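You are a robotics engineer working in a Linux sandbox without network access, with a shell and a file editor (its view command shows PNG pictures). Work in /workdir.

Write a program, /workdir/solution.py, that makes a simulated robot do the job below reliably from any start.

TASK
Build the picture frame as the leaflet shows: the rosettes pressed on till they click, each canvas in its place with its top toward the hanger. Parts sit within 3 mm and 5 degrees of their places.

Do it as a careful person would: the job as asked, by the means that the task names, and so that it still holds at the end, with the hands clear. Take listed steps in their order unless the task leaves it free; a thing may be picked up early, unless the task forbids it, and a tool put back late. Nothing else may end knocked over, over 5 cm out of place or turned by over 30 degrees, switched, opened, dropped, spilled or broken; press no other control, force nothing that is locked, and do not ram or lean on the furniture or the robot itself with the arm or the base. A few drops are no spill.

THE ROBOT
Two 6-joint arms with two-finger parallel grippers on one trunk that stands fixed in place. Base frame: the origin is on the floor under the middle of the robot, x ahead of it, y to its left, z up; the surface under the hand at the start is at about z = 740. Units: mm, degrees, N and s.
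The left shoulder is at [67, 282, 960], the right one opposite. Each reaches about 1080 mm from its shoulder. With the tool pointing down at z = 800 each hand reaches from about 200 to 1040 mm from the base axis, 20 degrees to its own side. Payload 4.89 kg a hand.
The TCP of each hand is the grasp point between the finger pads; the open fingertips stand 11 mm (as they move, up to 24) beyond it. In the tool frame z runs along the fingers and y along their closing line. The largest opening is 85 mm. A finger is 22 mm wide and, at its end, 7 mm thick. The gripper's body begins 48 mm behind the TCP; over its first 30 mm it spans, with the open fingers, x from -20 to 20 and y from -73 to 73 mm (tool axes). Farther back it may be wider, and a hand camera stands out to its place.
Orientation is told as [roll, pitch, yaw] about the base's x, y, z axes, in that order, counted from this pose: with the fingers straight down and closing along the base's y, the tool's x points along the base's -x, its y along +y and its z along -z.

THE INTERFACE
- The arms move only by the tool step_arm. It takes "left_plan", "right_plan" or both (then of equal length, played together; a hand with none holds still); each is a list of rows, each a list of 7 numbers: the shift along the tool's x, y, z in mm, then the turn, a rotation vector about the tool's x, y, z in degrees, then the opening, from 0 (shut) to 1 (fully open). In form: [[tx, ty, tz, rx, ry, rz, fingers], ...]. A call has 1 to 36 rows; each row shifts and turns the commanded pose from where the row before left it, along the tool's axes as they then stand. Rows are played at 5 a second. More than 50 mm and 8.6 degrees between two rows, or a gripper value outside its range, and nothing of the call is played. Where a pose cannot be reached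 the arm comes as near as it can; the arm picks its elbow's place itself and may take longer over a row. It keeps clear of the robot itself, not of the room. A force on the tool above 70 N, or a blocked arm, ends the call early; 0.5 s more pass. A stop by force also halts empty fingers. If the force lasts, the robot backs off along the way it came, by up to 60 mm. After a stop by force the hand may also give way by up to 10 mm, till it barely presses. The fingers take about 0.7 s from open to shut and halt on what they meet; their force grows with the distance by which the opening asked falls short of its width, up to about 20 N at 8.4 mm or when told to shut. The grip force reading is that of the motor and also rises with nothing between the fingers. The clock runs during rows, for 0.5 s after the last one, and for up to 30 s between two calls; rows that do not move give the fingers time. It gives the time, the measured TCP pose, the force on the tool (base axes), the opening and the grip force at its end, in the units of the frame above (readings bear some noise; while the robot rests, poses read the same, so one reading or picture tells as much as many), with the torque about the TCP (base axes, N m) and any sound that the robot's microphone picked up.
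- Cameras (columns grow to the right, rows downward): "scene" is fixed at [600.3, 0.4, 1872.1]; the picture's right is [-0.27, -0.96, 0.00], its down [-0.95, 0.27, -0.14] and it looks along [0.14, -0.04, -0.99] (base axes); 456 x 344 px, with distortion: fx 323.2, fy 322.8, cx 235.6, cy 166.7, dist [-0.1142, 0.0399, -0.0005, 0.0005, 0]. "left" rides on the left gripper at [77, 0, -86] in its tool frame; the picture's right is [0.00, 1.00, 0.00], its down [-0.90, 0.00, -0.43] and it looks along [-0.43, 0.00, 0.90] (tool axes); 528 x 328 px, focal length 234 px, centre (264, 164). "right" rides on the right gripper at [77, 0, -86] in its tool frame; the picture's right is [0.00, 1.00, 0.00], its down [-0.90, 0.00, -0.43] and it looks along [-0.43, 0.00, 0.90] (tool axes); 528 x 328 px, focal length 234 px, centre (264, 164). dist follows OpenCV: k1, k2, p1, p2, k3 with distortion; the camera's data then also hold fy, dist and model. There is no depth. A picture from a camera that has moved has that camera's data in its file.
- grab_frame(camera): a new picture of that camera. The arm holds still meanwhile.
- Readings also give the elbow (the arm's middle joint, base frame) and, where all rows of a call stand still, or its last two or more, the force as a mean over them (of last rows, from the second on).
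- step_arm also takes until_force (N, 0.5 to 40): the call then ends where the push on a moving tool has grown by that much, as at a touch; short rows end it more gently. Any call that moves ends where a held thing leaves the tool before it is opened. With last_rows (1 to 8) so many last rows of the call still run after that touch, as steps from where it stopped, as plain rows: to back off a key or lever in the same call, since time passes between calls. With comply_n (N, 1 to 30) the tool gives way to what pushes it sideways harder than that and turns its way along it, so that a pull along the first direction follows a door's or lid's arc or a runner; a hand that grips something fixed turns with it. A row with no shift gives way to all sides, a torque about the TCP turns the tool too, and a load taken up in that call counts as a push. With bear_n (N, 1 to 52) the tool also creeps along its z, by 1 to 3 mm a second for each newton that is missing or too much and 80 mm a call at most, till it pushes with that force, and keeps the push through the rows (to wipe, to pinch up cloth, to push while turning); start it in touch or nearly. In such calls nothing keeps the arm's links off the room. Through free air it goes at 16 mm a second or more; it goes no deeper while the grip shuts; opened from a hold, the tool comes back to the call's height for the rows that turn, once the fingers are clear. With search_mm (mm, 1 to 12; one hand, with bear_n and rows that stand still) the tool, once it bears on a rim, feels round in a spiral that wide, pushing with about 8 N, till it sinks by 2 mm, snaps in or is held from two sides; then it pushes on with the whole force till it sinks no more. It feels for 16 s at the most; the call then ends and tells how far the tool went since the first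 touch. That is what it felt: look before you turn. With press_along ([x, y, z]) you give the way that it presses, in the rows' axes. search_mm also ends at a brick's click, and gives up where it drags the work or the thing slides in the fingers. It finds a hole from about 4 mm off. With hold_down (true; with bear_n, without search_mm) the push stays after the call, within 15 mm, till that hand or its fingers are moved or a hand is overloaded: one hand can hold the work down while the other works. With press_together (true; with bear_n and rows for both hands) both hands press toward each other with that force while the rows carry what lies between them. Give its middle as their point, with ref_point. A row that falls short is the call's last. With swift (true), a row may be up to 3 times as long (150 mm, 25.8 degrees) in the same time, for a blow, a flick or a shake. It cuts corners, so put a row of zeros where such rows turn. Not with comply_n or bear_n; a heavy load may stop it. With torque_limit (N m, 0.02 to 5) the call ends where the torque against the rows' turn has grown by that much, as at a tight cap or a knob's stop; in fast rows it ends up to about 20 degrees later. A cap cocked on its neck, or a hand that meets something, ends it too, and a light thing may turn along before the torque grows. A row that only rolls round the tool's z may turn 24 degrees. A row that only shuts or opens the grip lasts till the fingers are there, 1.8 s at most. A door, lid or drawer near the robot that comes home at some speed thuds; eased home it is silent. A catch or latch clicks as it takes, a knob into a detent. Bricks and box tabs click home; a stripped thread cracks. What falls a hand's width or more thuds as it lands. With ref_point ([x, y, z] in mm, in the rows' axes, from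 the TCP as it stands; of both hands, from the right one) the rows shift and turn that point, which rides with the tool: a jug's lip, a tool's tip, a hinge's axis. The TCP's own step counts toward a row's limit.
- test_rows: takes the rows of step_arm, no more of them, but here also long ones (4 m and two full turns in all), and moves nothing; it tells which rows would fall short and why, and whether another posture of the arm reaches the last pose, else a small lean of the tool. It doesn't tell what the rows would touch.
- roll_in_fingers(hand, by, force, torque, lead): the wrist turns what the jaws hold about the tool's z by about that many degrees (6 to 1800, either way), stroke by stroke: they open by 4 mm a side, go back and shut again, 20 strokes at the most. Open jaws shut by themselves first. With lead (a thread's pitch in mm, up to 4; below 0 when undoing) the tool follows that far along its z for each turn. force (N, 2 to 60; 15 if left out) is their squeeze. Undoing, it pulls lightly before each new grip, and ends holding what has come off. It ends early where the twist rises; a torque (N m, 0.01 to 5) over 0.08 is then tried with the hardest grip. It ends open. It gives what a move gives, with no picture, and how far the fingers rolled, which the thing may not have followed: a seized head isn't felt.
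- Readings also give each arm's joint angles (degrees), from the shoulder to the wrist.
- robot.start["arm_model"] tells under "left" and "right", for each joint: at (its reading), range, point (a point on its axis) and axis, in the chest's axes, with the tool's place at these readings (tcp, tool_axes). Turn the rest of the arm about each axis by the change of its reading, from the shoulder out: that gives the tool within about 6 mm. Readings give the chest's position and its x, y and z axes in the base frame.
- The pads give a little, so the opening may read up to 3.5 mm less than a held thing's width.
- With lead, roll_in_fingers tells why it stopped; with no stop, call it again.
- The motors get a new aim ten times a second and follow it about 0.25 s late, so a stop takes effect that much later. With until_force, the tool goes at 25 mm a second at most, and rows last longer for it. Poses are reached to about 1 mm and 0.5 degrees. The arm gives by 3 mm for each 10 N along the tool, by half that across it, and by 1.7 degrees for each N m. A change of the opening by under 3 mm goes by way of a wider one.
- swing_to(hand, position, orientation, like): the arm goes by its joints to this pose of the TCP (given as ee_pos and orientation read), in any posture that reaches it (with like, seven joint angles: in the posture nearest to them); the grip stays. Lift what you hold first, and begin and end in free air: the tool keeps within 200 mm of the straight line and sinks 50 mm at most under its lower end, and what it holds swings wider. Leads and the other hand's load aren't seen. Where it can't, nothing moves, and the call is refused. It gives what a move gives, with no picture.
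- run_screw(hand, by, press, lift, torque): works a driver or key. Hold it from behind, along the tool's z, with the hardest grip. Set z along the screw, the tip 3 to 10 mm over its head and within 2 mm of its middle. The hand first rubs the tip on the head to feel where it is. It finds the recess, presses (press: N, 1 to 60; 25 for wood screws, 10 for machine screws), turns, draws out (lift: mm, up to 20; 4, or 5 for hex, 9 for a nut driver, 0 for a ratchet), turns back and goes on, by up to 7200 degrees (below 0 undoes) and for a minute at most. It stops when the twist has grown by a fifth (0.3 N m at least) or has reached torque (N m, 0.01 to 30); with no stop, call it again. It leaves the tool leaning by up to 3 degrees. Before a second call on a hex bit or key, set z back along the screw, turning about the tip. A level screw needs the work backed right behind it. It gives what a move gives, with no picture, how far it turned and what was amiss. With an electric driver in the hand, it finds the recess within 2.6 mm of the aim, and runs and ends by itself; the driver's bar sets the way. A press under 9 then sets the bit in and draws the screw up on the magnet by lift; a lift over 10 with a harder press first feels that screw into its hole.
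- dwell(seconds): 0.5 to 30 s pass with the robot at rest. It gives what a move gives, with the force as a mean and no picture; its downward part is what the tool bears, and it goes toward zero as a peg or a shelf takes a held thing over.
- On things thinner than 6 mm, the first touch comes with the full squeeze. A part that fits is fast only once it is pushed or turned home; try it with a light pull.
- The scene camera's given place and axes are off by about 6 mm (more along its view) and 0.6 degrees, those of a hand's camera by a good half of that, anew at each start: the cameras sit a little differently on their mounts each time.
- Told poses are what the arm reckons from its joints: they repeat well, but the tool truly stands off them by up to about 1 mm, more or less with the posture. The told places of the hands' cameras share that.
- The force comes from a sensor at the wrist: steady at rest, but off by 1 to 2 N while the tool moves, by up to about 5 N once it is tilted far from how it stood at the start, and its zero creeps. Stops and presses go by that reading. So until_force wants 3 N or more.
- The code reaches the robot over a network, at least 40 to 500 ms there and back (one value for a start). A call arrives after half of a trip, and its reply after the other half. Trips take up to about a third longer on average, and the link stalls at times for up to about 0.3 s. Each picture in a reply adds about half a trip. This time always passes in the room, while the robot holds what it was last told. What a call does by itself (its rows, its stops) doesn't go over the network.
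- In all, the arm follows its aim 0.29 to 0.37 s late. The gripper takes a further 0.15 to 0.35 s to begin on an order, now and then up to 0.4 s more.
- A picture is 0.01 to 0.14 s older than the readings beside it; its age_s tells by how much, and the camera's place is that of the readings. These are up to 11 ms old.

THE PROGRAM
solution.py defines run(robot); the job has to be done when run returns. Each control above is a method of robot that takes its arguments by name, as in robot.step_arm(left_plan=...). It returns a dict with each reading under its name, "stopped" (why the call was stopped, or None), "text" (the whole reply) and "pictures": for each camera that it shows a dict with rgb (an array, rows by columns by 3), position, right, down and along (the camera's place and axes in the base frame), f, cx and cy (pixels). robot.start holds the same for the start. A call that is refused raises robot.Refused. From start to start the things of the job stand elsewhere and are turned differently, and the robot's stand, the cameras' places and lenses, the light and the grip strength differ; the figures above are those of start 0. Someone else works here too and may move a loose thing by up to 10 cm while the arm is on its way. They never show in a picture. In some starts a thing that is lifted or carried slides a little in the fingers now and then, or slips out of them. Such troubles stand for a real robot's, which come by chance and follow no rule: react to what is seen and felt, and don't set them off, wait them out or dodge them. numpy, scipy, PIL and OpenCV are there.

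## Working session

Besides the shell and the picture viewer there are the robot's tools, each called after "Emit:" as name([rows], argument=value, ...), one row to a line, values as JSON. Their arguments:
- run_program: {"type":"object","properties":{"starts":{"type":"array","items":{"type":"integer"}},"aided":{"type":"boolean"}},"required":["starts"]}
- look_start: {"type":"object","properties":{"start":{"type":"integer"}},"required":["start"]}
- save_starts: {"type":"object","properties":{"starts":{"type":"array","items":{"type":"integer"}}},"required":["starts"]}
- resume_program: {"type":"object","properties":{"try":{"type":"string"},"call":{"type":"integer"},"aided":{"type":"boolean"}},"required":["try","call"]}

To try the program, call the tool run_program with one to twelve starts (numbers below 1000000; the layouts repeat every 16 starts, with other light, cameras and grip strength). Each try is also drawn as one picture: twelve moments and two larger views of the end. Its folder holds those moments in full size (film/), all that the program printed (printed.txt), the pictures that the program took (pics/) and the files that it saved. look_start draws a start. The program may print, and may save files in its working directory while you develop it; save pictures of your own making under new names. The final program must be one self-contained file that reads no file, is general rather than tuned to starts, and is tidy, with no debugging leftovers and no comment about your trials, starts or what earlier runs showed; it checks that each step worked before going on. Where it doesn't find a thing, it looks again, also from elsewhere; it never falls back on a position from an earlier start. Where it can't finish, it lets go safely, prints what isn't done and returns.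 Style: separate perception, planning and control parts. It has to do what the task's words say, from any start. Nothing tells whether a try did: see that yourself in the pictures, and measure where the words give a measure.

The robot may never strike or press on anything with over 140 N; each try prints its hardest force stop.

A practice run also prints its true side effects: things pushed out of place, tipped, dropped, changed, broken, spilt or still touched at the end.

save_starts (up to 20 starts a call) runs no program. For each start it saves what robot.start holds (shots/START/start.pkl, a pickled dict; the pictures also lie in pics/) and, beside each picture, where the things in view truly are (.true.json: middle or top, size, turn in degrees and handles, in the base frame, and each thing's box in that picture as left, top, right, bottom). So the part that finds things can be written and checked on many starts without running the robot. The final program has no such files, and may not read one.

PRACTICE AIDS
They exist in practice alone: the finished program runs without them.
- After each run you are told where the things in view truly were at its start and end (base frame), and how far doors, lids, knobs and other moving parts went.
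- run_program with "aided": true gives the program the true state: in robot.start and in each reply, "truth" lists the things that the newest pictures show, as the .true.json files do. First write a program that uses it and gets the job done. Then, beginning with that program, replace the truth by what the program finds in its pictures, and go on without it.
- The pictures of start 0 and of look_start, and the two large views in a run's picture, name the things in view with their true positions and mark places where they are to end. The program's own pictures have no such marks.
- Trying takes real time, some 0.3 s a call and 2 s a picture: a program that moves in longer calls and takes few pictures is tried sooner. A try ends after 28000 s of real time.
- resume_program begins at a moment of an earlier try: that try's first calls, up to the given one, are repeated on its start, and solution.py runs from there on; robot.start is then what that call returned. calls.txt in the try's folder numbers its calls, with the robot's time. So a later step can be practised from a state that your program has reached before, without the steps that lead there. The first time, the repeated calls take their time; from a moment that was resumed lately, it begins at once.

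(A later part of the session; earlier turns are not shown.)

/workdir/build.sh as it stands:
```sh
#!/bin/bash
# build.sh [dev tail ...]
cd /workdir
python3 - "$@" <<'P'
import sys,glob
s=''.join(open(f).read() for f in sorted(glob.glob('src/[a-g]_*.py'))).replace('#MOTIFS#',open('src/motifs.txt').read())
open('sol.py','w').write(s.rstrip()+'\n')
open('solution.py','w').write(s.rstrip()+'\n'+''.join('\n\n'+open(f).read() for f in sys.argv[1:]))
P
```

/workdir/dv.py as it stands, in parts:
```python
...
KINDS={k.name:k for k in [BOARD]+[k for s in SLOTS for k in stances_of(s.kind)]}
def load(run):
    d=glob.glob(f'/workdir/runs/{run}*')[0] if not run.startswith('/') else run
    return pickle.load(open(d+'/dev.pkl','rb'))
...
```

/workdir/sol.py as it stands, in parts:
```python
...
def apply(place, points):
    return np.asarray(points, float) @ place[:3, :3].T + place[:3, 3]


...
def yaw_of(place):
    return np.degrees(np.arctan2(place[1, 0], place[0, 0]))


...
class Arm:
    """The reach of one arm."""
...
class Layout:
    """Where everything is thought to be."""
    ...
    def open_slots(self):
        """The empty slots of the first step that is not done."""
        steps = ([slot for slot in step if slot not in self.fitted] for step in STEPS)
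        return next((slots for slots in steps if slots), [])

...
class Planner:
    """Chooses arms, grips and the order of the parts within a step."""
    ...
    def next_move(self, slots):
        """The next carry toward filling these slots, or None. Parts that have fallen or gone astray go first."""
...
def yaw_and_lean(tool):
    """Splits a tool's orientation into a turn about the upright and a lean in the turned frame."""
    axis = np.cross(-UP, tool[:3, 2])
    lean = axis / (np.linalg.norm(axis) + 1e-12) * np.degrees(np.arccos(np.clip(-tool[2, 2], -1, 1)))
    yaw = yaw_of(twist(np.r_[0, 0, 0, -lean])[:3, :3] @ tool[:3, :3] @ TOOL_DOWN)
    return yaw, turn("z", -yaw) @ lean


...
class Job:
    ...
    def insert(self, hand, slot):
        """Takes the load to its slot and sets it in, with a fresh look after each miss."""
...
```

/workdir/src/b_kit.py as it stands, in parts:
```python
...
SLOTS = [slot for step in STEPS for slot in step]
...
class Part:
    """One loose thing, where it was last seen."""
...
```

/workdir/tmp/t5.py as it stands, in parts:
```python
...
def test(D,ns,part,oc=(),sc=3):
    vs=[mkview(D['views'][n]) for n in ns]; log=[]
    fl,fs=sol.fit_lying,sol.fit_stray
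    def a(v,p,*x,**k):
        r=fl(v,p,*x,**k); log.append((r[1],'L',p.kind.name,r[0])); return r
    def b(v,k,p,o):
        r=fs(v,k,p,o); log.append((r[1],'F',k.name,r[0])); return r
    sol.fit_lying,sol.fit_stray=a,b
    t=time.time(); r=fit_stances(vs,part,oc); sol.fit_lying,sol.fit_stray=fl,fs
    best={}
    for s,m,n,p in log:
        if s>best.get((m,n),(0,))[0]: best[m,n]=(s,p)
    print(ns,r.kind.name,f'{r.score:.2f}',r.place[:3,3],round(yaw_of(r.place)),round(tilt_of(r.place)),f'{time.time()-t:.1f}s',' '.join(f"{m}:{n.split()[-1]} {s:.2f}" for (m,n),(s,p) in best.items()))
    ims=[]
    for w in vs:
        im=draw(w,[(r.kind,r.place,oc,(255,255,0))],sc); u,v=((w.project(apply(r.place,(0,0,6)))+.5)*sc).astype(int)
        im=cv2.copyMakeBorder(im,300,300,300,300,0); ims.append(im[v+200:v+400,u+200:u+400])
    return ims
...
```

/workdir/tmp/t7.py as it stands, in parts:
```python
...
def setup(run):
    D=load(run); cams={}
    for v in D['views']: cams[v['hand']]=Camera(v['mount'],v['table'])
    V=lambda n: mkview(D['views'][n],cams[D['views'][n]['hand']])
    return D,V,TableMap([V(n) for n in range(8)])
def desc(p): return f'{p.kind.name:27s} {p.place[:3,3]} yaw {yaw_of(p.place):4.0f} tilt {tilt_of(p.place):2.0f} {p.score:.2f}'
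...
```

```bash
cd /workdir && sed -n 420,800p src/c_perception.py; cat src/dev.py src/inject.py
```

```text
            if view.sees(points.reshape(-1, 3)).all():
                colours = tints(sample(view.smooth, view.project(points)), view.camera.table_colour)
                peaks.append(np.median(np.ptp(colours[..., 1] - colours[..., 2], axis=0)))
        evidence.append(np.median(peaks) if peaks else 0.0)
    return evidence[0] - evidence[1]


def look_template(kind, yaw, step):
    """A zero-mean picture of a part with a rim of table, and the area that it covers."""
    half = np.array(kind.size[:2]) / 2 + (3 if kind.motif else 10)
    extent = np.ceil(abs(turn("z", yaw)[:2, :2]) @ half / step)
    x, y = np.meshgrid(*(np.arange(-2 * n, 2 * n + 1) * step / 2 for n in extent))
    x, y = np.moveaxis(np.dstack([x, y]) @ turn("z", yaw)[:2, :2], 2, 0)
    picture = tints(cv2.GaussianBlur(look_from_above(kind, x, y), (0, 0), 1.3)[::2, ::2], GREEN)
    area = ((abs(x) <= half[0]) & (abs(y) <= half[1]))[::2, ::2]
    return (picture - picture[area].mean(0)) * area[..., None], area.astype(np.float32)


def match_look(image, step, kind, yaws):
    """For each pixel of a map of tints, the best likeness to a part that lies there, and its yaw."""
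    stack = np.dstack([image, (image ** 2).sum(2)])
    best, best_yaw = np.zeros(image.shape[:2], np.float32), np.zeros(image.shape[:2])
    for yaw in yaws:
        template, area = look_template(kind, yaw, step)
        match = sum(cv2.filter2D(image[..., c], -1, template[..., c]) for c in range(3))
        sums = cv2.filter2D(stack, -1, area)
        energy = np.maximum(sums[..., 3] - (sums[..., :3] ** 2).sum(2) / area.sum(), 1e-6)
        own = (template ** 2).sum()
        score = match / np.sqrt(own * np.maximum(energy, 0.3 * own)) * np.minimum(1, 4 * own / energy)
        best_yaw[score > best] = yaw
        best = np.maximum(best, score)
    return best, best_yaw


class TableMap:
    """Some views laid together into one picture of the table from above."""
    STEP = 2.0
    PLANE = TABLE_Z + 12

    def __init__(self, views, low=(560, -740), high=(1240, 740)):
        self.low = np.array(low, float)
        x, y = np.meshgrid(*(np.arange(a, b, self.STEP) for a, b in zip(low, high)))
        self.points = np.dstack([x, y, np.full_like(x, self.PLANE)])
        warped = [self._warp(view) for view in views]
        self._learn_table_colours(views, warped)
        total = sum(weight for _, weight in warped)
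        self.seen = total > 0
        self.image = sum(tints(colours, view.camera.table_colour) * weight[..., None]
                         for view, (colours, weight) in zip(views, warped)) / (total[..., None] + 1e-30)
        self.image = self.image.astype(np.float32)
        self.bare = self.seen & (abs(self.image[..., 1]) < 0.2) & (abs(self.image[..., 2]) < 0.2)

    @classmethod
    def around(cls, views, place):
        return cls(views, place[:2, 3] - 300, place[:2, 3] + 300)

    def _warp(self, view):
        pixels = view.project(self.points)
        inset = sample(cv2.distanceTransform(view.free_pixels(), cv2.DIST_L2, 3), pixels)
        span = np.linalg.norm(self.points - view.eye[:3, 3], axis=2)
        return sample(view.smooth, pixels), (np.minimum(inset / 12, 1) ** 3 * (300 / span) ** 16)

    def _learn_table_colours(self, views, warped):
        middle = (self.points[..., 0] > 660) & (self.points[..., 0] < 1060) & (abs(self.points[..., 1]) < 560)
        for camera in (view.camera for view in views):
            if camera.table_colour is None:
                colours = np.vstack([colours[(weight > 0) & middle]
                                     for view, (colours, weight) in zip(views, warped) if view.camera is camera])
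                greenness = (colours[:, 1] + 1) / (colours[:, 0] + 1)
                camera.table_colour = np.median(colours[greenness >= np.percentile(greenness, 35)], axis=0)

    def _disc(self, radius):
        size = 2 * round(radius / self.STEP) + 1
        return cv2.getStructuringElement(cv2.MORPH_ELLIPSE, (size, size))

    def _hull(self, mask):
        result = np.zeros(mask.shape, np.uint8)
        if mask.any():
            cv2.fillConvexPoly(result, cv2.convexHull(cv2.findNonZero(mask.astype(np.uint8))), 1)
        return result > 0

    @cached_property
    def _extent(self):
        bare = cv2.morphologyEx(self.bare.astype(np.uint8), cv2.MORPH_OPEN, self._disc(8))
        _, labels, stats, _ = cv2.connectedComponentsWithStats(bare)
        areas = np.r_[0, stats[1:, cv2.CC_STAT_AREA]]
        return self._hull(areas[labels] > 0.2 * areas.max())

    @cached_property
    def leaflet(self):
        """What the leaflet at the back of the table stands on or hides."""
        paper = (self.image[..., 1] > 0.22) & (self.image[..., 0] > -0.05) & (self.image[..., 2] > 0)
        paper &= self._extent & (self.points[..., 0] > BACK_LIMIT)
        return self._hull(cv2.morphologyEx(paper.astype(np.uint8), cv2.MORPH_OPEN, self._disc(12)))

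    @cached_property
    def top(self):
        """Where the table top is."""
        return self._extent & ~self.leaflet

    def lookup(self, mask, points):
        """The values of a mask of this map at points on the table; False outside it."""
        column, row = np.moveaxis(np.rint((points[..., :2] - self.low) / self.STEP).astype(int), -1, 0)
        inside = (row >= 0) & (row < mask.shape[0]) & (column >= 0) & (column < mask.shape[1])
        return inside & mask[np.clip(row, 0, mask.shape[0] - 1), np.clip(column, 0, mask.shape[1] - 1)]

    def space_round(self, place, reach):
        """Points over the table round a place, up to the height at which a part would lie on the frame."""
        points = np.mgrid[-reach:reach + 1:5, -reach:reach + 1:5, 7:32:8].reshape(3, -1).T + (*place[:2, 3], TABLE_Z)
        return points[self.lookup(self.top, points)]

    @cached_property
    def _coarse(self):
        return cv2.pyrDown(self.image)

    def find(self, kind, allowed, count):
        """Up to count best matches of a kind whose middles lie in the allowed mask."""
        swing = np.clip(np.degrees(20 / kind.size[0]), 4, 15)
        yaws = [0.0] if kind is ROSETTE else np.arange(0, kind.symmetry, swing)
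        score, best_yaw = match_look(self._coarse, 2 * self.STEP, kind, yaws)
        score[~allowed[::2, ::2]] = 0
        found = []
        while len(found) < count and score.max() > 0.4:
            row, column = np.unravel_index(score.argmax(), score.shape)
            yaws = best_yaw[row, column] + swing * np.linspace(-2 / 3, 2 / 3, 5)
            found.append(self._refine(kind, 2 * row, 2 * column, yaws))
            score[self.covered_by(found[-1], 8)[::2, ::2]] = 0
            score[row, column] = 0
        return found

    def _refine(self, kind, row, column, yaws):
        half = round((np.hypot(*kind.size[:2]) / 2 + 24) / self.STEP)
        window = np.pad(self.image, ((half, half), (half, half), (0, 0)))
        window = window[row:row + 2 * half + 1, column:column + 2 * half + 1]
        middle = slice(half - 3, half + 4)
        score, best_yaw = (grid[middle, middle] for grid in match_look(window, self.STEP, kind, yaws))
        best = np.unravel_index(score.argmax(), score.shape)
        x, y = self.low + self.STEP * np.array([column + best[1] - 3, row + best[0] - 3])
        return Part(kind, level(x, y, TABLE_Z, best_yaw[best]), float(score[best]))

    def covered_by(self, part, margin):
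        local = apply(inverse(part.place), self.points)
        return (abs(local[..., :2]) < np.array(part.kind.size[:2]) / 2 + margin).all(2)


def detect(table_map, views, wanted, region, known=(), least_support=0.0):
    """Looks for so many parts of each kind in a region of a map, beside the known ones. Large things go first."""
    found = []
    for kind in sorted(wanted, key=lambda kind: -kind.size[0] * kind.size[1]):
        allowed = region.copy()
        for other in [*known, *found]:
            allowed &= ~table_map.covered_by(other, kind.size[1] / 2 - 2)
        candidates = []
        for part in table_map.find(kind, allowed, wanted[kind] + 2):
            near = sorted(views, key=lambda view: -view.sees(apply(part.place, kind.shape.corners)).sum()
                          + distance(view.eye, part.place) / 1000)[:2]
            place, support = fit_lying(near, part, shift=8)
            if kind.motif:
                place = upright_canvas(near[0], kind, place)
            if support >= least_support:
                candidates.append(Part(kind, place, (2 * part.score + support) / 3))
        count = len(found) + wanted[kind]
        for part in sorted(candidates, key=lambda part: -part.score):
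            if part.score > 0.5 and len(found) < count and table_map.lookup(allowed, part.place[:3, 3]):
                found.append(part)
                allowed &= ~table_map.covered_by(part, kind.size[1] / 2 - 2)
    return found


def upright_canvas(view, kind, place):
    """The pose of a canvas, turned half round if its picture shows the other way up."""
    return place @ level(0, 0, 0, 180) if motif_match(view, kind, place)[1] < 0 else place


# --------------------------------------------------------------------------------------
# Finding a part in any pose, also on top of others
# --------------------------------------------------------------------------------------

def colour_misfit(seen, expected):
    """From 0 for like tints to 1 for quite unlike ones. Light and shade count for less."""
    squares = (seen - expected) ** 2 @ np.array([0.4, 1, 1], np.float32)
    return squares / (squares + 0.09)


@cache
def probes_of(kind):
    """Points of a part that show a known colour from every side, and those colours."""
    length, width, height = kind.size
    if kind.righted:
        points, colours = probes_of(kind.upright)
        return apply(kind.stance, points), colours
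    if kind.motif:
        x, y = np.meshgrid(np.linspace(-31, 31, 10), np.linspace(-21, 21, 7))
        blurred = cv2.GaussianBlur(kind.shape.picture, (0, 0), 0.8)
        colours = sample(blurred, np.dstack([x + 33.75, y + 23.75]) / 2.5).reshape(-1, 3)
        return np.c_[x.ravel(), y.ravel(), np.full(x.size, height)], colours
    axes = [np.linspace(-half + 1.5, half - 1.5, count)
            for half, count in ((length / 2, 5 if kind is ROSETTE else 14), (width / 2, 5 if kind is ROSETTE else 3))]
    points = np.array(list(itertools.product(*axes, (1.5, height - 1.5))))
    points = points[within(points, kind.shape.boxes)]
    return points, np.tile(np.float32(kind.shape.patches[0][0]), (len(points), 1))


class Surprise:
    """One view at half its size, set against what the table with some known bodies should look like."""

    def __init__(self, view, bodies, table_map):
        self.view = view
        free = view.free_pixels()[::2, ::2] > 0
        pixels = 2 * np.indices(free.shape)[::-1].reshape(2, -1).T
        rays = np.c_[(pixels - view.centre) / view.focal, np.ones(len(pixels))]
        eye, ways = view.eye[:3, 3], rays @ view.eye[:3, :3].T
        ground = eye + ways * (table_map.PLANE - eye[2]) / np.minimum(ways[:, 2:], -1e-3)
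        self.free = free & table_map.lookup(table_map.top, ground).reshape(free.shape)
        self.seen = tints(cv2.pyrDown(view.smooth), view.camera.table_colour)
        expected, self.depth = self._render(rays, bodies)
        self.misfit = colour_misfit(self.seen, view.camera.tints_of(cv2.GaussianBlur(expected, (0, 0), 0.6)))

    def _render(self, rays, bodies):
        size = self.free.shape
        colours, depth = np.full((*size, 3), GREEN, np.float32), np.full(size, np.inf)
        for shape, place in bodies:
            eye = inverse(place) @ self.view.eye
            ways = rays @ eye[:3, :3].T
            aimed = np.isfinite(first_hits(eye[:3, 3], ways, shape.corners[None, [0, -1]]))
            hits = np.full(len(rays), np.inf)
            hits[aimed] = first_hits(eye[:3, 3], ways[aimed], shape.boxes)
            nearest = hits.reshape(size) < depth
            depth[nearest] = hits.reshape(size)[nearest]
            points = 0.999 * (eye[:3, 3] + np.minimum(hits, 1e4)[:, None] * ways).reshape(*size, 3)
            paint(colours, shape, np.where(nearest, points[..., 0], 1e4), points[..., 1])
        return colours, depth

    def locate(self, points):
        """The pixels of points, and whether the points would show there."""
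        local = apply(inverse(self.view.eye), points)
        pixels = np.rint((local[..., :2] / np.maximum(local[..., 2:], 1) * self.view.focal + self.view.centre) / 2)
        index = tuple(np.clip(pixels[..., 1 - i], 0, self.free.shape[i] - 1).astype(int) for i in (0, 1))
        return index, self.free[index] & (local[..., 2] < self.depth[index] + 2)

    def gains(self, points, colours):
        """How much better these colours at these points explain the picture, and which of the points show."""
        index, shown = self.locate(points)
        return (self.misfit[index] - colour_misfit(self.seen[index], self.view.camera.tints_of(colours))) * shown, shown


def clearance(kind, place, bodies):
    """By how much a part at that pose floats over the table and the bodies; below zero if it is sunk in them."""
    inner = np.array(kind.size[:2]) / 2 - 2.5
    points = kind.shape.edges[0]
    points = apply(place, np.c_[np.clip(points[:, :2], -inner, inner), points[:, 2]])
    overhead, drops = points * (1, 1, 0) + (TABLE_Z + 100) * UP, [np.full(len(points), 100.0)]
    for shape, other in bodies:
        drops.append(first_hits(apply(inverse(other), overhead), np.tile(-other[2, :3], (len(points), 1)), shape.boxes))
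    return (points[:, 2] - overhead[:, 2] + np.min(drops, 0)).min()


def fit_tilted(views, kind, place, occluders, slide):
    """Refines a part in all directions. Returns its pose and the support for it."""
    middle = pose((0, 0, kind.size[2] / 2))
    swing, roll = (np.degrees(4 / size) for size in kind.size[:2])
    spin = ROSETTE.symmetry / 2 if kind.upright is ROSETTE else 0
    for ranges in ((slide, 2.5, 3, 0, 0, spin), (0, 1, 1.5, roll, swing, swing), (slide, 1, 1, 0, 0, 0)):
        fit = fit_bodies(views, [(kind.shape, place)], place @ middle, ranges, (slide, 3, 3, 3, 3, 5), occluders)
        place = fit.motion @ place
    if kind.righted and kind.upright is ROSETTE:
        alike = (place @ kind.stance @ level(0, 0, 0, angle) @ inverse(kind.stance) for angle in range(0, 360, 2))
        place = min(alike, key=tilt_of)
    return place, fit.support


def hole_doubt(views, part, occluders):
    """From 0 to 1: whether a rosette lacks a dark hole where its underside should be, or has one on its top."""
    place, evidence = part.place @ part.kind.stance, []
    middles = np.array([(0, 0, 0), *circle(1.2, 6), *circle(2.4, 12)])
    targets = middles[:, None] + np.vstack([circle(1.2, 4), circle(5.5, 12)])
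    for view in views:
        sight = apply(inverse(place), view.eye[:3, 3])
        facing = sight[2] / np.linalg.norm(sight)
        points = apply(place, targets + (0, 0, 10 * (facing > 0)))
        if abs(facing) > 0.6 and view.sees(points[0], occluders).all():
< truncated lines 282-297 >
...(kind)
        gains, shown = np.hstack([surprise.gains(apply(place, points), colours) for surprise in self.surprises])
        return gains.sum() / shown.sum() if shown.sum() >= len(points) / 5 else 0.0

    def colour_scores(self, kind, places):
        """For many poses, how much a part in each of them would explain of the pictures."""
        probes, colours = probes_of(kind)
        scores = []
        for batch in np.array_split(places, len(places) // 1000 + 1):
            points = np.einsum("nij,kj->nki", batch[:, :3, :3], probes) + batch[:, None, :3, 3]
            gain = np.mean([surprise.gains(points, colours)[0].mean(1) for surprise in self.surprises], 0)
            scores.append(gain - 0.02 * np.maximum(TABLE_Z - points[..., 2].min(1), 0))
        return np.concatenate(scores)

    def likely_poses(self, kind, middles, count):
        """The level poses, with their middles at some of the given points, for which the colours speak most."""
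        odd, shown = 0, 0
        for surprise in self.surprises:
            index, visible = surprise.locate(middles)
            odd, shown = odd + surprise.misfit[index] * visible, shown + visible
        oddness = odd / np.maximum(shown, 2)
        middles = middles[np.argsort(-oddness)[:np.clip((oddness > 0.3).sum(), 1, 3000)]]
        swing = ROSETTE.symmetry if kind is ROSETTE else np.clip(np.degrees(24 / kind.size[0]), 5, 18)
        places = twists(np.array([(x, y, z - kind.size[2] / 2, 0, 0, yaw)
                                  for x, y, z in middles for yaw in np.arange(0, kind.symmetry, swing)]))
        scores = self.colour_scores(kind, places)
        for _ in range(count):
            best = places[scores.argmax()]
            yield best
            scores[(abs(apply(inverse(best), places[:, :3, 3])[:, :2]) < np.array(kind.size[:2]) / 2 + 5).all(1)] = -1

    def climb(self, kind, place):
        """Moves a pose to where the colours speak most for it, by trying ever closer clouds of poses round it."""
        random = np.random.default_rng(0)
        swing = 0 if kind is ROSETTE else np.clip(np.degrees(20 / kind.size[0]), 5, 12)
        spread = np.array([max(4, kind.size[0] / 20), 4, 5, swing if kind.motif else 0, swing, swing])
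        for _ in range(12):
            steps = random.normal(size=(400, 6)) * spread
            best = steps[np.argsort(-self.colour_scores(kind, place @ twists(steps)))[:40]]
            place, spread = place @ twist(best.mean(0)), 1.2 * best.std(0)
        return place

    def stance_fits(self, part):
        """Fits of a part on each of its faces, lying flat on what is under it or leaning on something."""
        middle, is_round = apply(part.place, (0, 0, part.kind.size[2] / 2)), part.kind.upright is ROSETTE
        bodies = [body for body in self.bodies if distance(body[1], part.place) < 350]
        swing, slide = 24 if is_round else 6, max(4, part.kind.size[0] / 10)
        for kind in stances_of(part.kind.upright):
            for yaw in range(0, 360, 360 if not kind.righted else 45 if is_round else 180):
                flat = level(*middle[:2], TABLE_Z, yaw_of(part.place) + yaw)
                height = -clearance(kind, flat, bodies)
                for guess in (flat, raised(flat, height)) if height > 1 else (flat,):
                    yield Part(kind, *fit_lying(self.views, Part(kind, guess), bodies, 7, swing, slide))
                if height > 1 or part.is_stray:
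                    guess = part.place @ level(0, 0, (part.kind.size[2] - kind.size[2]) / 2, yaw)
                    guess = raised(guess, max(0, -clearance(kind, guess, bodies) - 3))
                    place, support = fit_tilted(self.views, kind, guess, bodies, slide)
                    yield Part(kind, place, support - 0.08)

    def rated(self, fit):
        """A fit whose score also tells whether a part can lie like that, and whether the colours agree."""
        score = fit.score - 0.08 * max(0, abs(clearance(fit.kind, fit.place, self.bodies)) - 2)
        score += 0.4 * (self.presence(fit.kind, fit.place) - 0.3) - 0.03 * (fit.kind.righted is not None)
        if fit.kind.upright is ROSETTE:
            score -= 0.4 * hole_doubt(self.views, fit, self.bodies)
        return replace(fit, score=score)

    def lie_of(self, part):
        """How a part that may have fallen lies."""
        return max(map(self.rated, self.stance_fits(part)), key=lambda fit: fit.score)

    def strays(self, kind, middles):
        """The ways in which a part of that kind seems to lie with its middle near one of some points."""
        places = [self.climb(kind, place) for place in self.likely_poses(kind, middles, 3)]
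        best = max(0.1, *(self.presence(kind, place) for place in places))
        return [self.lie_of(Part(kind, place)) for place in places if self.presence(kind, place) > best / 2]


def best_of(fits, least_score):
    """The best of some fits if it is good enough, as a list of one or none."""
    return sorted((fit for fit in fits if fit.score > least_score), key=lambda fit: fit.score)[-1:]


# ---- development aids (not part of the final program) ----
import resource, pickle, time, os, sys, traceback
np.set_printoptions(precision=2, suppress=True, linewidth=220)
DEV = dict(n=0, calls=0, log=[], views=[], t0=time.time())
def _log(*a):
    DEV['log'].append(f"[{DEV['calls']}] " + ' '.join(str(x) for x in a))
def _mv(a, b):
    return untwist(inverse(a) @ b)
def _wrap(owner, name, after=None, before=None):
    old = owner[name] if isinstance(owner, dict) else getattr(owner, name)
    def new(*a, **k):
        s = before(*a, **k) if before else None
        r = old(*a, **k)
        if after: after(r, s, *a, **k)
        return r
    if isinstance(owner, dict): owner[name] = new
    else: setattr(owner, name, new)
class _Robot:
    def __init__(s, r): s.r = r; s.start = r.start; s.Refused = r.Refused
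    def grab_frame(s, **k):
        DEV['calls'] += 1; t = time.time(); r = s.r.grab_frame(**k); DEV['tp'] = DEV.get('tp', 0) + time.time() - t
        return r
    def step_arm(s, **k):
        if DEV['calls'] > (1300 if 'truth' in s.start else 1000): raise SystemError('call cap')
        DEV['calls'] += 1; t = time.time(); r = s.r.step_arm(**k); DEV['ts'] = DEV.get('ts', 0) + time.time() - t
        h = 'left' if 'left_plan' in k else 'right'
        opt = {a: b for a, b in k.items() if 'plan' not in a and a != 'press_along'}
        extra = [l for l in r['text'].split('\n') if not any(l.startswith(p) for p in ('left_', 'right_', 'clock', 'chest'))]
        _log('   step', h, len(k[h + '_plan']), opt or '', 't', r['clock'], r[h + '_ee_pos'], r[h + '_orientation'], 'F', r[h + '_force'], 'M', r[h + '_moment'], 'gap', r[h + '_finger_gap'], ' | '.join(extra)[:300])
        return r
def _look(v, s, hand):
    v.n = DEV['n']; DEV['n'] += 1
    DEV['views'].append(dict(n=v.n, call=DEV['calls'], hand=hand.name, rgb=v.rgb, tool=v.tool, gap=v.gap, focal=v.focal, centre=v.centre, mount=hand.camera.mount, table=hand.camera.table_colour, fits=[]))
    _log('   look', v.n)
_wrap(Hand, 'look', _look)
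_KINDS = {k.name: k for k in [BOARD] + [k for s in SLOTS for k in stances_of(s.kind)]}
_SHAPES = {id(k.shape): k.name for k in _KINDS.values()}
def _note(views, what, kind, before, after, support, occ=()):
    if DEV.get('quiet'): return
    for v in views:
        DEV['views'][v.n]['fits'].append(dict(what=what, kind=kind.name, before=before, after=after, support=support, occ=[(_SHAPES[id(s)], p) for s, p in occ]))
    _log('  ', what, kind.name, [v.n for v in views], f'sup {support:.2f}', 'moved', _mv(before, after), 'at', after[:3, 3], f'{yaw_of(after):.1f}')
G = globals()
_wrap(G, 'fit_lying', lambda r, s, views, part, occluders=(), *a, **k: _note(views, 'lying', part.kind, part.place, r[0], r[1], occluders))
_wrap(G, 'track_held', lambda r, s, view, kind, held, keen, occ=(): _note([view], 'held', kind, view.tool @ held, view.tool @ r[0], r[1], occ))
_wrap(G, 'fit_held', lambda r, s, view, kind, held, doubt, *a: _log('      try', doubt, f'{r[1]:.2f}', _mv(held, r[0])))
_wrap(G, 'fit_frame', lambda r, s, views, bodies, occ=(), *a, **k: _note(views, 'board', BOARD, bodies[0][1], r[0], r[1], list(occ) + bodies[1:]))
_wrap(G, 'fit_fitted', lambda r, s, views, kind, place, occ, play=2: _note(views, 'fitted' if play > 1 else 'wall', kind, place, r[0], r[1], occ))
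_wrap(G, 'calibrate', lambda r, s, views, board: _log('calibrate', len(views), None if r is None else (r[:3, 3], yaw_of(r)), _mv(CAMERA_MOUNT, views[0].camera.mount)))
_wrap(G, 'detect', lambda r, s, *a, **k: _log('detect', [(p.kind.name, p.place[:2, 3].round().tolist(), round(yaw_of(p.place)), round(float(p.score), 2)) for p in r]))
_wrap(G, 'hanger_side', lambda r, s, *a: _log(f'hanger {r:.2f}'))
_wrap(Search, 'presence', lambda r, s, S, kind, place: _log(f'   presence {kind.name} {r:.2f}') if r < 0.1 and r != 0 and not DEV.get('quiet') else None)
def _quiet(*a, **k): DEV['quiet'] = DEV.get('quiet', 0) + 1
def _stray(r, s, S, kind, middles):
    DEV['quiet'] -= 1
    DEV.setdefault('strays', []).append(dict(views=[v.n for v in S.views], kind=kind.name, occ=[(_SHAPES[id(a)], p) for a, p in S.bodies], middles=middles.astype('f4')))
    _log('STRAY', kind.name, [v.n for v in S.views], [(p.kind.name, p.place[:3, 3], round(yaw_of(p.place)), 'tilt', round(tilt_of(p.place)), round(float(p.score), 2)) for p in r])
def _stance(r, s, S, part):
    DEV['quiet'] -= 1
    DEV.setdefault('stances', []).append(dict(views=[v.n for v in S.views], kind=part.kind.name, place=part.place, occ=[(_SHAPES[id(a)], p) for a, p in S.bodies], result=(r.kind.name, r.place, r.score)))
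    if not DEV['quiet']: _log('STANCE', r.kind.name, [v.n for v in S.views], r.place[:2, 3].round(), f'z{r.place[2, 3] - 740:.1f} tilt {tilt_of(r.place):.0f} {r.score:.2f}')
    for v in S.views: DEV['views'][v.n]['fits'].append(dict(what='stance', kind=r.kind.name, before=part.place, after=r.place, support=r.score, occ=DEV['stances'][-1]['occ']))
_wrap(Search, 'lie_of', _stance, _quiet)
_wrap(Search, 'strays', _stray, _quiet)
_build = Job.build
def _build_logged(job):
    try: _build(job)
    except Exception:
        _log(traceback.format_exc()); print(traceback.format_exc()[-700:]); raise
Job.build = _build_logged
_wrap(Aim, 'missed', lambda r, s, aim, a, b: _log(f'   touch {a:.2f} {b:.2f} next', aim.best[:2, 3]))
_wrap(Planner, 'dipping_paths', lambda r, s, *a: _log('   dip paths', len(r), [round(tilt_of(p[0] @ inverse(p[-1]))) for p in r]))
_wrap(Hand, 'miss', lambda r, s, hand, goal: _log('   miss', r[0], f'{r[1]:.2f}'))
_wrap(Job, 'height_over_seat', lambda r, s, *a: _log(f'   height {r:.1f}' if len(a) == 3 else f'   corner {r:.1f}'))
_wrap(G, 'motif_match', lambda r, s, view, kind, *a, **k: _log('   motif', kind.name, np.array(r)))
def _gs(g):
    y, l = yaw_and_lean(g.approach); return f"x{apply(g.held,(0,0,24))[0]:.0f} yaw{y:.0f} lean{l[1]:.0f} side{l[0]:.0f} w{g.width:.0f}"
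def _state(job):
    L = job.layout
    return dict(cams={n: (h.camera.mount, 0, h.camera.table_colour, h.opening) for n, h in ((h.name, h) for h in job.hands)}, board=L.board,
                loose=[(p.kind.name, p.place) for p in L.loose], fitted={SLOTS.index(s): p for s, p in L.fitted.items()})
def _carry(job, move, *a, **k):
    DEV.setdefault('states', {})[DEV['calls']] = _state(job); DEV['map'] = (job.layout.table_map.top, job.layout.table_map.leaflet)
    _log('CARRY', move.part.kind.name, move.part.place[:2, 3], move.arm.name, _gs(move.grip), 'slack', move.slack, '->', move.slot.label if move.slot else 'turn over' if move.spot is None else ('spot', move.spot[:2, 3], round(yaw_of(move.spot))), f'cost {move.cost:.2f} real {time.time()-DEV["t0"]:.0f}s')
_wrap(Job, 'carry', None, _carry)
_old_init = Setback.__init__
def _sb(self, *a): _old_init(self, *a); _log('SETBACK', *a)
Setback.__init__ = _sb
_run = run
def run(robot):
    try:
        _run(_Robot(robot))
    except Exception:
        _log(traceback.format_exc()); print(traceback.format_exc()[-700:])
    finally:
        open('log.txt', 'w').write('\n'.join(DEV['log']) + '\n')
        pickle.dump({k: DEV.get(k) for k in ('views', 'states', 'map', 'strays', 'stances')}, open('dev.pkl', 'wb'))
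        print('calls', DEV['calls'], 'views', DEV['n'], f'real {time.time()-DEV["t0"]:.0f}s (steps {DEV.get("ts",0):.0f} pics {DEV.get("tp",0):.0f} cpu {time.process_time():.0f} mem {resource.getrusage(0).ru_maxrss//1024})')
# ---- fault injection (development only): lets parts fall to exercise the recovery ----
_insert = Job.insert
def _plan(job):
    rng = np.random.default_rng(int(abs(job.hands.left.robot.start['left_ee_pos'][0] * 10 + job.hands.left.camera.mount[0, 3] * 1e4)))
    plan = {}
    plan[('rosette', int(rng.integers(4)))] = (rng.choice(['table', 'frame']), True)
    plan[[('long divider', 0), ('short divider', 0), ('short divider', 1)][rng.integers(3)]] = (rng.choice(['table', 'frame']), rng.random() < 0.75)
    plan[(['long rail', 'short rail'][rng.integers(2)], int(rng.integers(2)))] = (rng.choice(['part', 'frame', 'table']), None)
    plan[('canvas', int(rng.integers(6)))] = (rng.choice(['part', 'frame', 'frame']), False)
    DEV['plan'], DEV['rng'], DEV['count'] = plan, rng, Counter()
def _faulty(job, hand, slot):
    if 'truth' not in hand.robot.start: return _insert(job, hand, slot)
    if 'plan' not in DEV: _plan(job)
    name = 'canvas' if slot.kind.motif else slot.kind.name; rng = DEV['rng']
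    key = (name, DEV['count'][name]); DEV['count'][name] += 1
    if key not in DEV['plan']: return _insert(job, hand, slot)
    where, tilted = DEV['plan'][key]; L = job.layout; load = hand.load
    if tilted is None: tilted = where == 'table'
    start, seat = hand.tool @ load.held, L.seat(slot)
    for _ in range(300):
        if where == 'frame': xy = apply(L.board, (rng.uniform(-135, 135), rng.uniform(-75, 75), 0))[:2]
        elif where == 'part' and L.loose: xy = L.loose[rng.integers(len(L.loose))].place[:2, 3] + rng.uniform(-25, 25, 2)
        else:
            spots = job.planner.free_spots(Part(slot.kind, start)); xy = spots[rng.integers(len(spots))][:2, 3]
        place = level(*xy, CARRY_HEIGHT, yaw_of(start) + rng.uniform(-60, 60))
        if tilted: place = place @ pose(rotation=turn('y' if name == 'rosette' else 'x', rng.choice([-1, 1]) * rng.uniform(45, 62)))
        tool = place @ inverse(load.held); pts = apply(tool, hand.outline)
        tool = raised(tool, max(0, CARRY_HEIGHT + 1 - pts[:, 2].min()))
        if hand.arm.reaches(tool, 15) and pts[:, 0].max() < 1040 and 680 < xy[0] < 980 and abs(xy[1]) < 480: break
    else: return _insert(job, hand, slot)
    hand.travel(tool)
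    _log('INJECT', name, where, 'tilted' if tilted else 'level', xy.round())
    hand.opening = min(85, load.width + 16); step = np.r_[rng.uniform(-6, 6, 2), 0] @ tool[:3, :3]
    hand.play([np.r_[step, 0, 0, 0]] * 5)
    hand.check_load()
Job.insert = _faulty
```

```bash
cd /workdir && ls runs | tail -12; cat ev.sh; W=200 ./ev.sh 021_start69 | head -30; cat tmp/t8.py; cat dv.py; ls runs/021_start69
```

```text
016_start58
016_start59
021_start48
021_start49
021_start51
021_start52
021_start58
021_start60
021_start61
021_start62
021_start63
021_start69
#!/bin/bash
# ev.sh RUN : events after each trouble
grep -E "CARRY|SETBACK|STRAY|STANCE|INJECT|detect|Error" runs/$1*/log.txt | sed -E 's/array|np\.[a-z_0-9]+//g; s/[()]//g; s/ +/ /g; s/ slack [0-9.]+//; s/ cost.*//; s/ side-?0//' | awk '/INJECT|SETBACK/{p=2; if(last)print last; last=""} /CARRY/{ if(p>0){print; p--; last=""} else last=$0; next} NR>2{print; if(p<1)p=1}' | cut -c1-${W:-170}
[52] detect ['board', [804.0, -80.0], 92, 0.86]
[85] detect ['long rail', [706.0, -58.0], 91, 0.82, 'long rail', [650.0, -117.0], 91, 0.79, 'short rail', [884.0, -278.0], 168, 0.88, 'short rail', [699.0, -362.0], 71, 0.84, 'hill canvas', [925.0, 38
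[85] CARRY long rail [ 649.7 -117.12] left x-50 yaw0 lean0 w23 -> bottom rail
[118] detect ['long rail', [705.0, -58.0], 92, 0.81]
[124] STANCE long rail [53, 54, 55] [705. -58.] z0.0 tilt 0 0.95
[142] detect ['long rail', [705.0, -58.0], 92, 0.79]
[148] STANCE long rail [64, 65, 66] [705. -58.] z0.0 tilt 0 0.95
[166] detect ['long rail', [705.0, -58.0], 92, 0.8]
[172] STANCE long rail [75, 76, 77] [704. -58.] z0.0 tilt 0 0.93
[190] detect ['long rail', [705.0, -58.0], 92, 0.81]
[196] STANCE long rail [86, 87, 88] [705. -57.] z0.0 tilt 0 0.89
[214] detect ['long rail', [704.0, -58.0], 92, 0.76]
[220] STANCE long rail [97, 98, 99] [705. -58.] z0.0 tilt 0 0.76
[238] detect ['long rail', [705.0, -57.0], 92, 0.75]
[244] STANCE long rail [108, 109, 110] [705. -57.] z0.0 tilt 0 0.92
[262] detect ['long rail', [704.0, -57.0], 92, 0.81]
[268] STANCE long rail [119, 120, 121] [705. -58.] z0.0 tilt 0 0.91
[286] detect ['long rail', [705.0, -58.0], 92, 0.79]
[292] STANCE long rail [130, 131, 132] [705. -58.] z0.0 tilt 0 0.97
[310] detect ['long rail', [705.0, -58.0], 92, 0.78]
[316] STANCE long rail [141, 142, 143] [705. -58.] z0.0 tilt 0 0.87
[334] detect ['long rail', [705.0, -58.0], 92, 0.8]
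[340] STANCE long rail [152, 153, 154] [704. -58.] z0.0 tilt 0 0.93
[358] detect ['long rail', [705.0, -58.0], 92, 0.79]
[364] STANCE long rail [163, 164, 165] [705. -57.] z0.0 tilt 0 0.98
[382] detect ['long rail', [705.0, -57.0], 92, 0.75]
[388] STANCE long rail [174, 175, 176] [705. -58.] z0.0 tilt 0 0.99
[406] detect ['long rail', [705.0, -57.0], 92, 0.8]
[412] STANCE long rail [185, 186, 187] [705. -57.] z0.0 tilt 0 0.69
[412] STRAY long rail [185, 186, 187] ['long rail', [704.62, -57.43, 740. ], 92, 'tilt', 0, 0.69, 'long rail', [704.62, -57.43, 740. ], 92, 'tilt', 0, 0.69]
"""initial detection + planner sanity on recorded runs"""
import sys,time; sys.path.insert(0,'/workdir'); sys.path.insert(0,'/workdir/tmp')
from t7 import *
def job(run):
    D,V,tm=setup(run); st=D['states'][min(D['states'])]; views=[V(n) for n in range(8)]
    L=Layout(st['board'],tm)
    found=detect(tm,views,L.missing(),tm.seen&tm.top,[Part(BOARD,L.board)])
    err=[min([distance(p.place,q) for n,q in st['loose'] if n==p.kind.name]+[99]) for p in found]
    L.loose=list(found)
    start=pickle.load(open('/workdir/shots/0/start.pkl','rb')); P=Planner([Arm('left',start),Arm('right',start)],L)
    n=0; fer=0
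    while L.open_slots() and n<40:
        m=P.next_move(L.open_slots()); n+=1
        if m is None: break
        L.loose.remove(m.part)
        if m.slot: L.fitted[m.slot]=m.slot.seat
        else: L.loose.append(Part(m.part.kind,m.spot)); fer+=1
    return f'{run} found {len(found)} (was {len(st["loose"])}) maxerr {max(err):.1f} minscore {min(p.score for p in found):.2f} fitted {len(L.fitted)} ferries {fer}'
if __name__=='__main__':
    for r in ('016_start52','016_start59'):
        for k,(n,p,s,o) in pickle.load(open(f'/workdir/tmp/re_{r}.pkl','rb')).items():
            if n=='rosette on its side': print(k,round(tilt_of(p@KINDS[n].stance)))
    runs=[r[14:] for a in sys.argv[1:] for r in sorted(glob.glob(f'/workdir/runs/{a}*'))]
    with Pool(2) as p:
        for o in p.imap(job,runs): print(o,flush=True)
"""dv.py RUN scale cols n... : views with fitted outlines -> tmp/a.png"""
import sys,pickle,glob
from sol import *
KINDS={k.name:k for k in [BOARD]+[k for s in SLOTS for k in stances_of(s.kind)]}
def load(run):
    d=glob.glob(f'/workdir/runs/{run}*')[0] if not run.startswith('/') else run
    return pickle.load(open(d+'/dev.pkl','rb'))
def mkview(v,cam=None):
    w=View.__new__(View); w.tool=v['tool']; w.gap=v['gap']; w.rgb=v['rgb']; w.focal=v['focal']; w.centre=v['centre']; w.size=np.array(v['rgb'].shape[1::-1]); w.camera=cam or Camera(v['mount'],v['table']); w.n=v['n']; return w
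def occ(f): return [(KINDS[n].shape,p) for n,p in f['occ']]
def draw(w,items,sc,label=''):
    im=cv2.resize(w.rgb[...,::-1],None,fx=sc,fy=sc,interpolation=cv2.INTER_CUBIC)
    for kind,place,oc,col in items:
        pts,*_=w.visible_edges(kind.shape,place,oc)
        for u,v in (w.project(pts)+.5)*sc-.5: cv2.circle(im,(int(round(u)),int(round(v))),1 if sc>1.4 else 0,col,-1)
    cv2.putText(im,label,(4,16),0,.55,(0,0,255),2); return im
def tile(ims,cols):
    while len(ims)%cols: ims.append(ims[0]*0)
    cv2.imwrite('/workdir/tmp/a.png',np.vstack([np.hstack(ims[i:i+cols]) for i in range(0,len(ims),cols)]))
if __name__=='__main__':
    D=load(sys.argv[1]); sc=float(sys.argv[2]); ims=[]
    for a in sys.argv[4:]:
        v=D['views'][int(a.rstrip('p'))]; w=mkview(v)
        ims.append(draw(w,[] if a.endswith('p') else [(KINDS[f['kind']],f['after'],occ(f),(255,0,255) if f['what']=='board' else (255,255,0)) for f in v['fits']],sc,a))
    tile(ims,int(sys.argv[3]))
calls.txt
dev.pkl
film
film.png
log.txt
pics
printed.txt
solution.py
```

View /workdir/runs/021_start69/film.png

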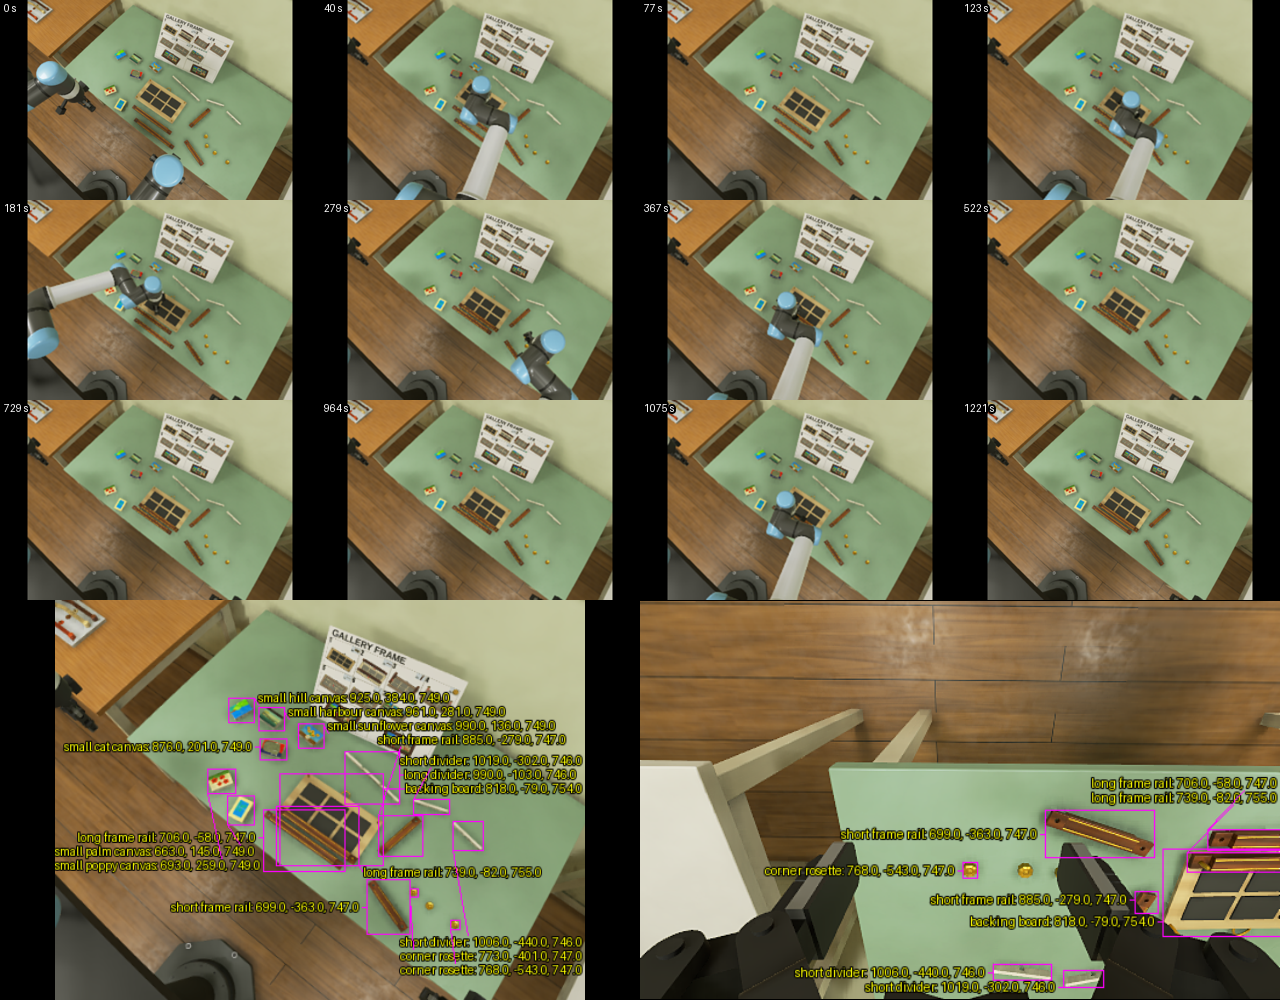

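```bash
cd /workdir && python3 dv.py 021_start69 1.5 2 53 54 55 6p; cat tmp/t7.py | head -30; cat src/a_geometry.py | sed -n 1,207p | grep -E "^def |^class |^[A-Z_]+ =|    def "
```

```text
"""replays recorded stance / stray cases"""
import sys,time; sys.path.insert(0,'/workdir')
from dv import *
from multiprocessing import Pool
np.set_printoptions(precision=1,suppress=True,linewidth=200)
cv2.setNumThreads(1)
def setup(run):
    D=load(run); cams={}
    for v in D['views']: cams[v['hand']]=Camera(v['mount'],v['table'])
    V=lambda n: mkview(D['views'][n],cams[D['views'][n]['hand']])
    return D,V,TableMap([V(n) for n in range(8)])
def desc(p): return f'{p.kind.name:27s} {p.place[:3,3]} yaw {yaw_of(p.place):4.0f} tilt {tilt_of(p.place):2.0f} {p.score:.2f}'
def job(run):
    D,V,tm=setup(run); out=[]; res={}; seen=set()
    sv={tuple(s['views']) for s in D['strays'] or []}
    for s in D['stances'] or []:
        key=tuple(s['views'])
        if not key or key in seen: continue
        seen.add(key); views=[V(n) for n in key]; t=time.time()
        st=[x for x in D['strays'] or [] if tuple(x['views'])==key]
        wide=st and np.ptp(st[0]['middles'][:,1])>120
        S=Search(views,occ(st[0] if st else s),tm)
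        if wide: fits=S.strays(KINDS[st[0]['kind']],st[0]['middles'].astype(float))
        else:
            part=Part(KINDS[s['kind']],s['place']); fits=[S.lie_of(part)]
            if fits[0].score<0.7: fits+=S.strays(part.kind.upright,tm.space_round(part.place,50))
        b=best_of(fits,-9); old=[x for x in D['stances'] if tuple(x['views'])==key]; o=max((x['result'] for x in old),key=lambda r:r[2])
        out.append(f"{run[-2:]}/{key[0]:3d} {'W' if wide else ' '} old {desc(Part(KINDS[o[0]],o[1],o[2]))} | "+(desc(b[0])+f' cl {clearance(b[0].kind,b[0].place,S.bodies):.1f} pr {S.presence(b[0].kind,b[0].place):.2f}' if b else '-')+f' {time.time()-t:.0f}s')
        if b: res[key]=(b[0].kind.name,b[0].place,b[0].score,(st[0] if st else s)['occ'])
    pickle.dump(res,open(f'/workdir/tmp/re_{run}.pkl','wb'))
UP = np.array([0.0, 0.0, 1.0])
TOOL_DOWN = np.diag([-1.0, 1.0, -1.0])
def turn(axis, degrees):
def pose(position=(0, 0, 0), rotation=None):
def level(x, y, z, yaw=0.0):
def raised(place, height):
def inverse(place):
def apply(place, points):
def twist(vector):
def twists(vectors):
def untwist(place):
def yaw_of(place):
def tilt_of(place):
def wrap(angle, period=360.0):
def distance(first, second):
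def angle_between(first, second):
def circle(radius, count):
def corners_of(boxes):
def within(points, boxes, margin=0.0):
def first_hits(origins, ways, boxes, margin=0.0):
def rays_blocked(eye, points, boxes, margin):
class Shape:
    def __init__(self, spacing=2.5):
    def edge(self, start, end, normal, other_normal, crease=True, warm_side=0):
    def marking(self, points, facing=UP, warm_side=0):
    def hole(self, x, z, facing, radius=3.6):
    def prism(self, profile, near, far, crease=True):
    def block(self, low, high, crease=True):
    def lathe(self, centre, profile, facets, lobes=0.0, creases=()):
    def moved(self, place):
    def edges(self):
    def boxes(self):
    def corners(self):
```

```bash
cd /workdir && for s in 48 61 51 49; do echo "== $s"; W=210 ./ev.sh 021_start$s | tail -n 400 | awk '/INJECT/{buf=""} {buf=buf"\n"$0} END{print buf}' | head -9; done
```

```text
== 48

[243] INJECT rosette frame tilted [861. 21.]
[244] SETBACK the rosette has left the fingers
[246] detect []
[248] detect []
[250] detect []
[250] STRAY rosette [78, 79, 80] ['rosette on its back', [850.89, 18.74, 750.8 ], -159, 'tilt', 0, 0.98]
[256] STANCE rosette on its back [81, 82, 83] [851. 19.] z10.8 tilt 0 1.02
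[273] detect []
== 61

[187] INJECT rosette table tilted [ 840. -320.]
[188] SETBACK the rosette has left the fingers
[191] detect []
[193] detect []
[196] detect []
[196] STRAY rosette [65, 66, 67] ['rosette on its back', [ 795.56, -406.13, 740. ], 85, 'tilt', 0, 0.97, 'rosette on its back', [ 788.22, -150.78, 769.34], -76, 'tilt', 0, 0.45]
[203] STANCE rosette on its back [68, 69, 70] [ 795. -406.] z0.0 tilt 0 1.07
[203] CARRY rosette [ 990.49 -168.34] right x-3 yaw0 lean15 w22 -> top right rosette
== 51

[409] INJECT canvas part level [698. 204.]
[410] SETBACK the harbour canvas has left the fingers
[412] detect ['harbour canvas', [700.0, 197.0], -2, 0.77]
[414] detect []
[416] detect []
[416] STRAY palm canvas [134, 135, 136] ['palm canvas', [584.49, 22.04, 740. ], -92, 'tilt', 0, -0.04]
[433] detect ['harbour canvas', [697.0, 204.0], -1, 0.66]
[435] detect []
== 49

[348] INJECT short divider frame tilted [907. 46.]
[349] SETBACK the short divider has left the fingers
[353] detect []
[355] detect []
[357] detect []
[357] STRAY short divider [115, 116, 117] ['short divider on its back', [1044.83, -39.73, 740. ], 82, 'tilt', 0, 0.27, 'short divider on its side', [1046.53, -17.72, 740. ], -98, 'tilt', 0, 0.06, 'short divider
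[375] detect []
[377] detect []
```

```bash
cd /workdir && cat > tmp/t9.py <<'EOF'
"""replays the planner on the last state of a run that ended with 'no way'"""
import sys,time; sys.path.insert(0,'/workdir'); sys.path.insert(0,'/workdir/tmp')
from t7 import *
START=pickle.load(open('/workdir/shots/0/start.pkl','rb'))
def gs(g):
    y,l=yaw_and_lean(g.approach); return f"x{apply(g.held,(0,0,24))[0]:.0f} yaw{y:.0f} lean{l[1]:.0f} side{l[0]:.0f} w{g.width:.0f} c{g.cost:.1f}"
def ms(m):
    return None if m is None else f"{m.part.kind.name} {m.part.place[:3,3]} {m.arm.name} {gs(m.grip)} slack {m.slack} -> {m.slot.label if m.slot else 'turn' if m.spot is None else (m.spot[:2,3],round(yaw_of(m.spot)))}"
def last(run,extra=1,fit=None):
    D,V,tm=setup(run); c=max(D['states']); st=D['states'][c]
    L=Layout(st['board'],tm); L.fitted={SLOTS[i]:p for i,p in st['fitted'].items()}
    L.loose=[Part(KINDS[n],p) for n,p in st['loose']]
    return D,V,L,Planner([Arm('left',START),Arm('right',START)],L),c
def case(n):
    D,V,L,P,c=last(f'021_start{n}')
    after=[s for s in D['stances'] if D['views'][s['views'][0]]['call']>c and len(s['views'])==3 and s['result'][2]>0.5]
    def replace_with(s,old):
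        L.loose.remove(old); L.loose.append(Part(KINDS[s['result'][0]],s['result'][1]))
    line=[l for l in open(f'/workdir/runs/021_start{n}/log.txt') if 'CARRY' in l][-1]
    xy=np.array(line.split('[')[2].split(']')[0].split(),float); old=min(L.loose,key=lambda p:np.linalg.norm(p.place[:2,3]-xy))
    if n==69:
        L.loose.remove(old); L.fitted[SLOTS[0]]=SLOTS[0].seat
    else: replace_with(after[0],old)
    return D,V,L,P
if __name__=='__main__':
    for n in map(int,sys.argv[1:]):
        D,V,L,P=case(n); t=time.time()
        print(n,[desc(p) for p in L.loose if p.kind.upright in [s.kind for s in L.open_slots()]])
        print('   ',ms(P.next_move(L.open_slots())),f'{time.time()-t:.1f}s')
EOF
./build.sh src/dev.py src/inject.py; python3 tmp/t9.py 69 48 61 51 49
```

```text
69 ['long rail                   [706.1 -57.6 740. ] yaw   91 tilt  0 1.00']
    None 7.5s
48 ['rosette on its back         [850.9  18.7 750.8] yaw -159 tilt  0 1.00']
    None 0.4s
61 ['rosette on its back         [ 794.7 -406.   740. ] yaw   89 tilt  0 1.00', 'rosette on its back         [ 794.7 -406.1  740. ] yaw   87 tilt  0 1.00']
    None 1.1sTraceback (most recent call last):
  File "/workdir/tmp/t9.py", line 27, in <module>
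    D,V,L,P=case(n); t=time.time()
            ~~~~^^^
  File "/workdir/tmp/t9.py", line 23, in case
    else: replace_with(after[0],old)
                       ~~~~~^^^
IndexError: list index out of range
```

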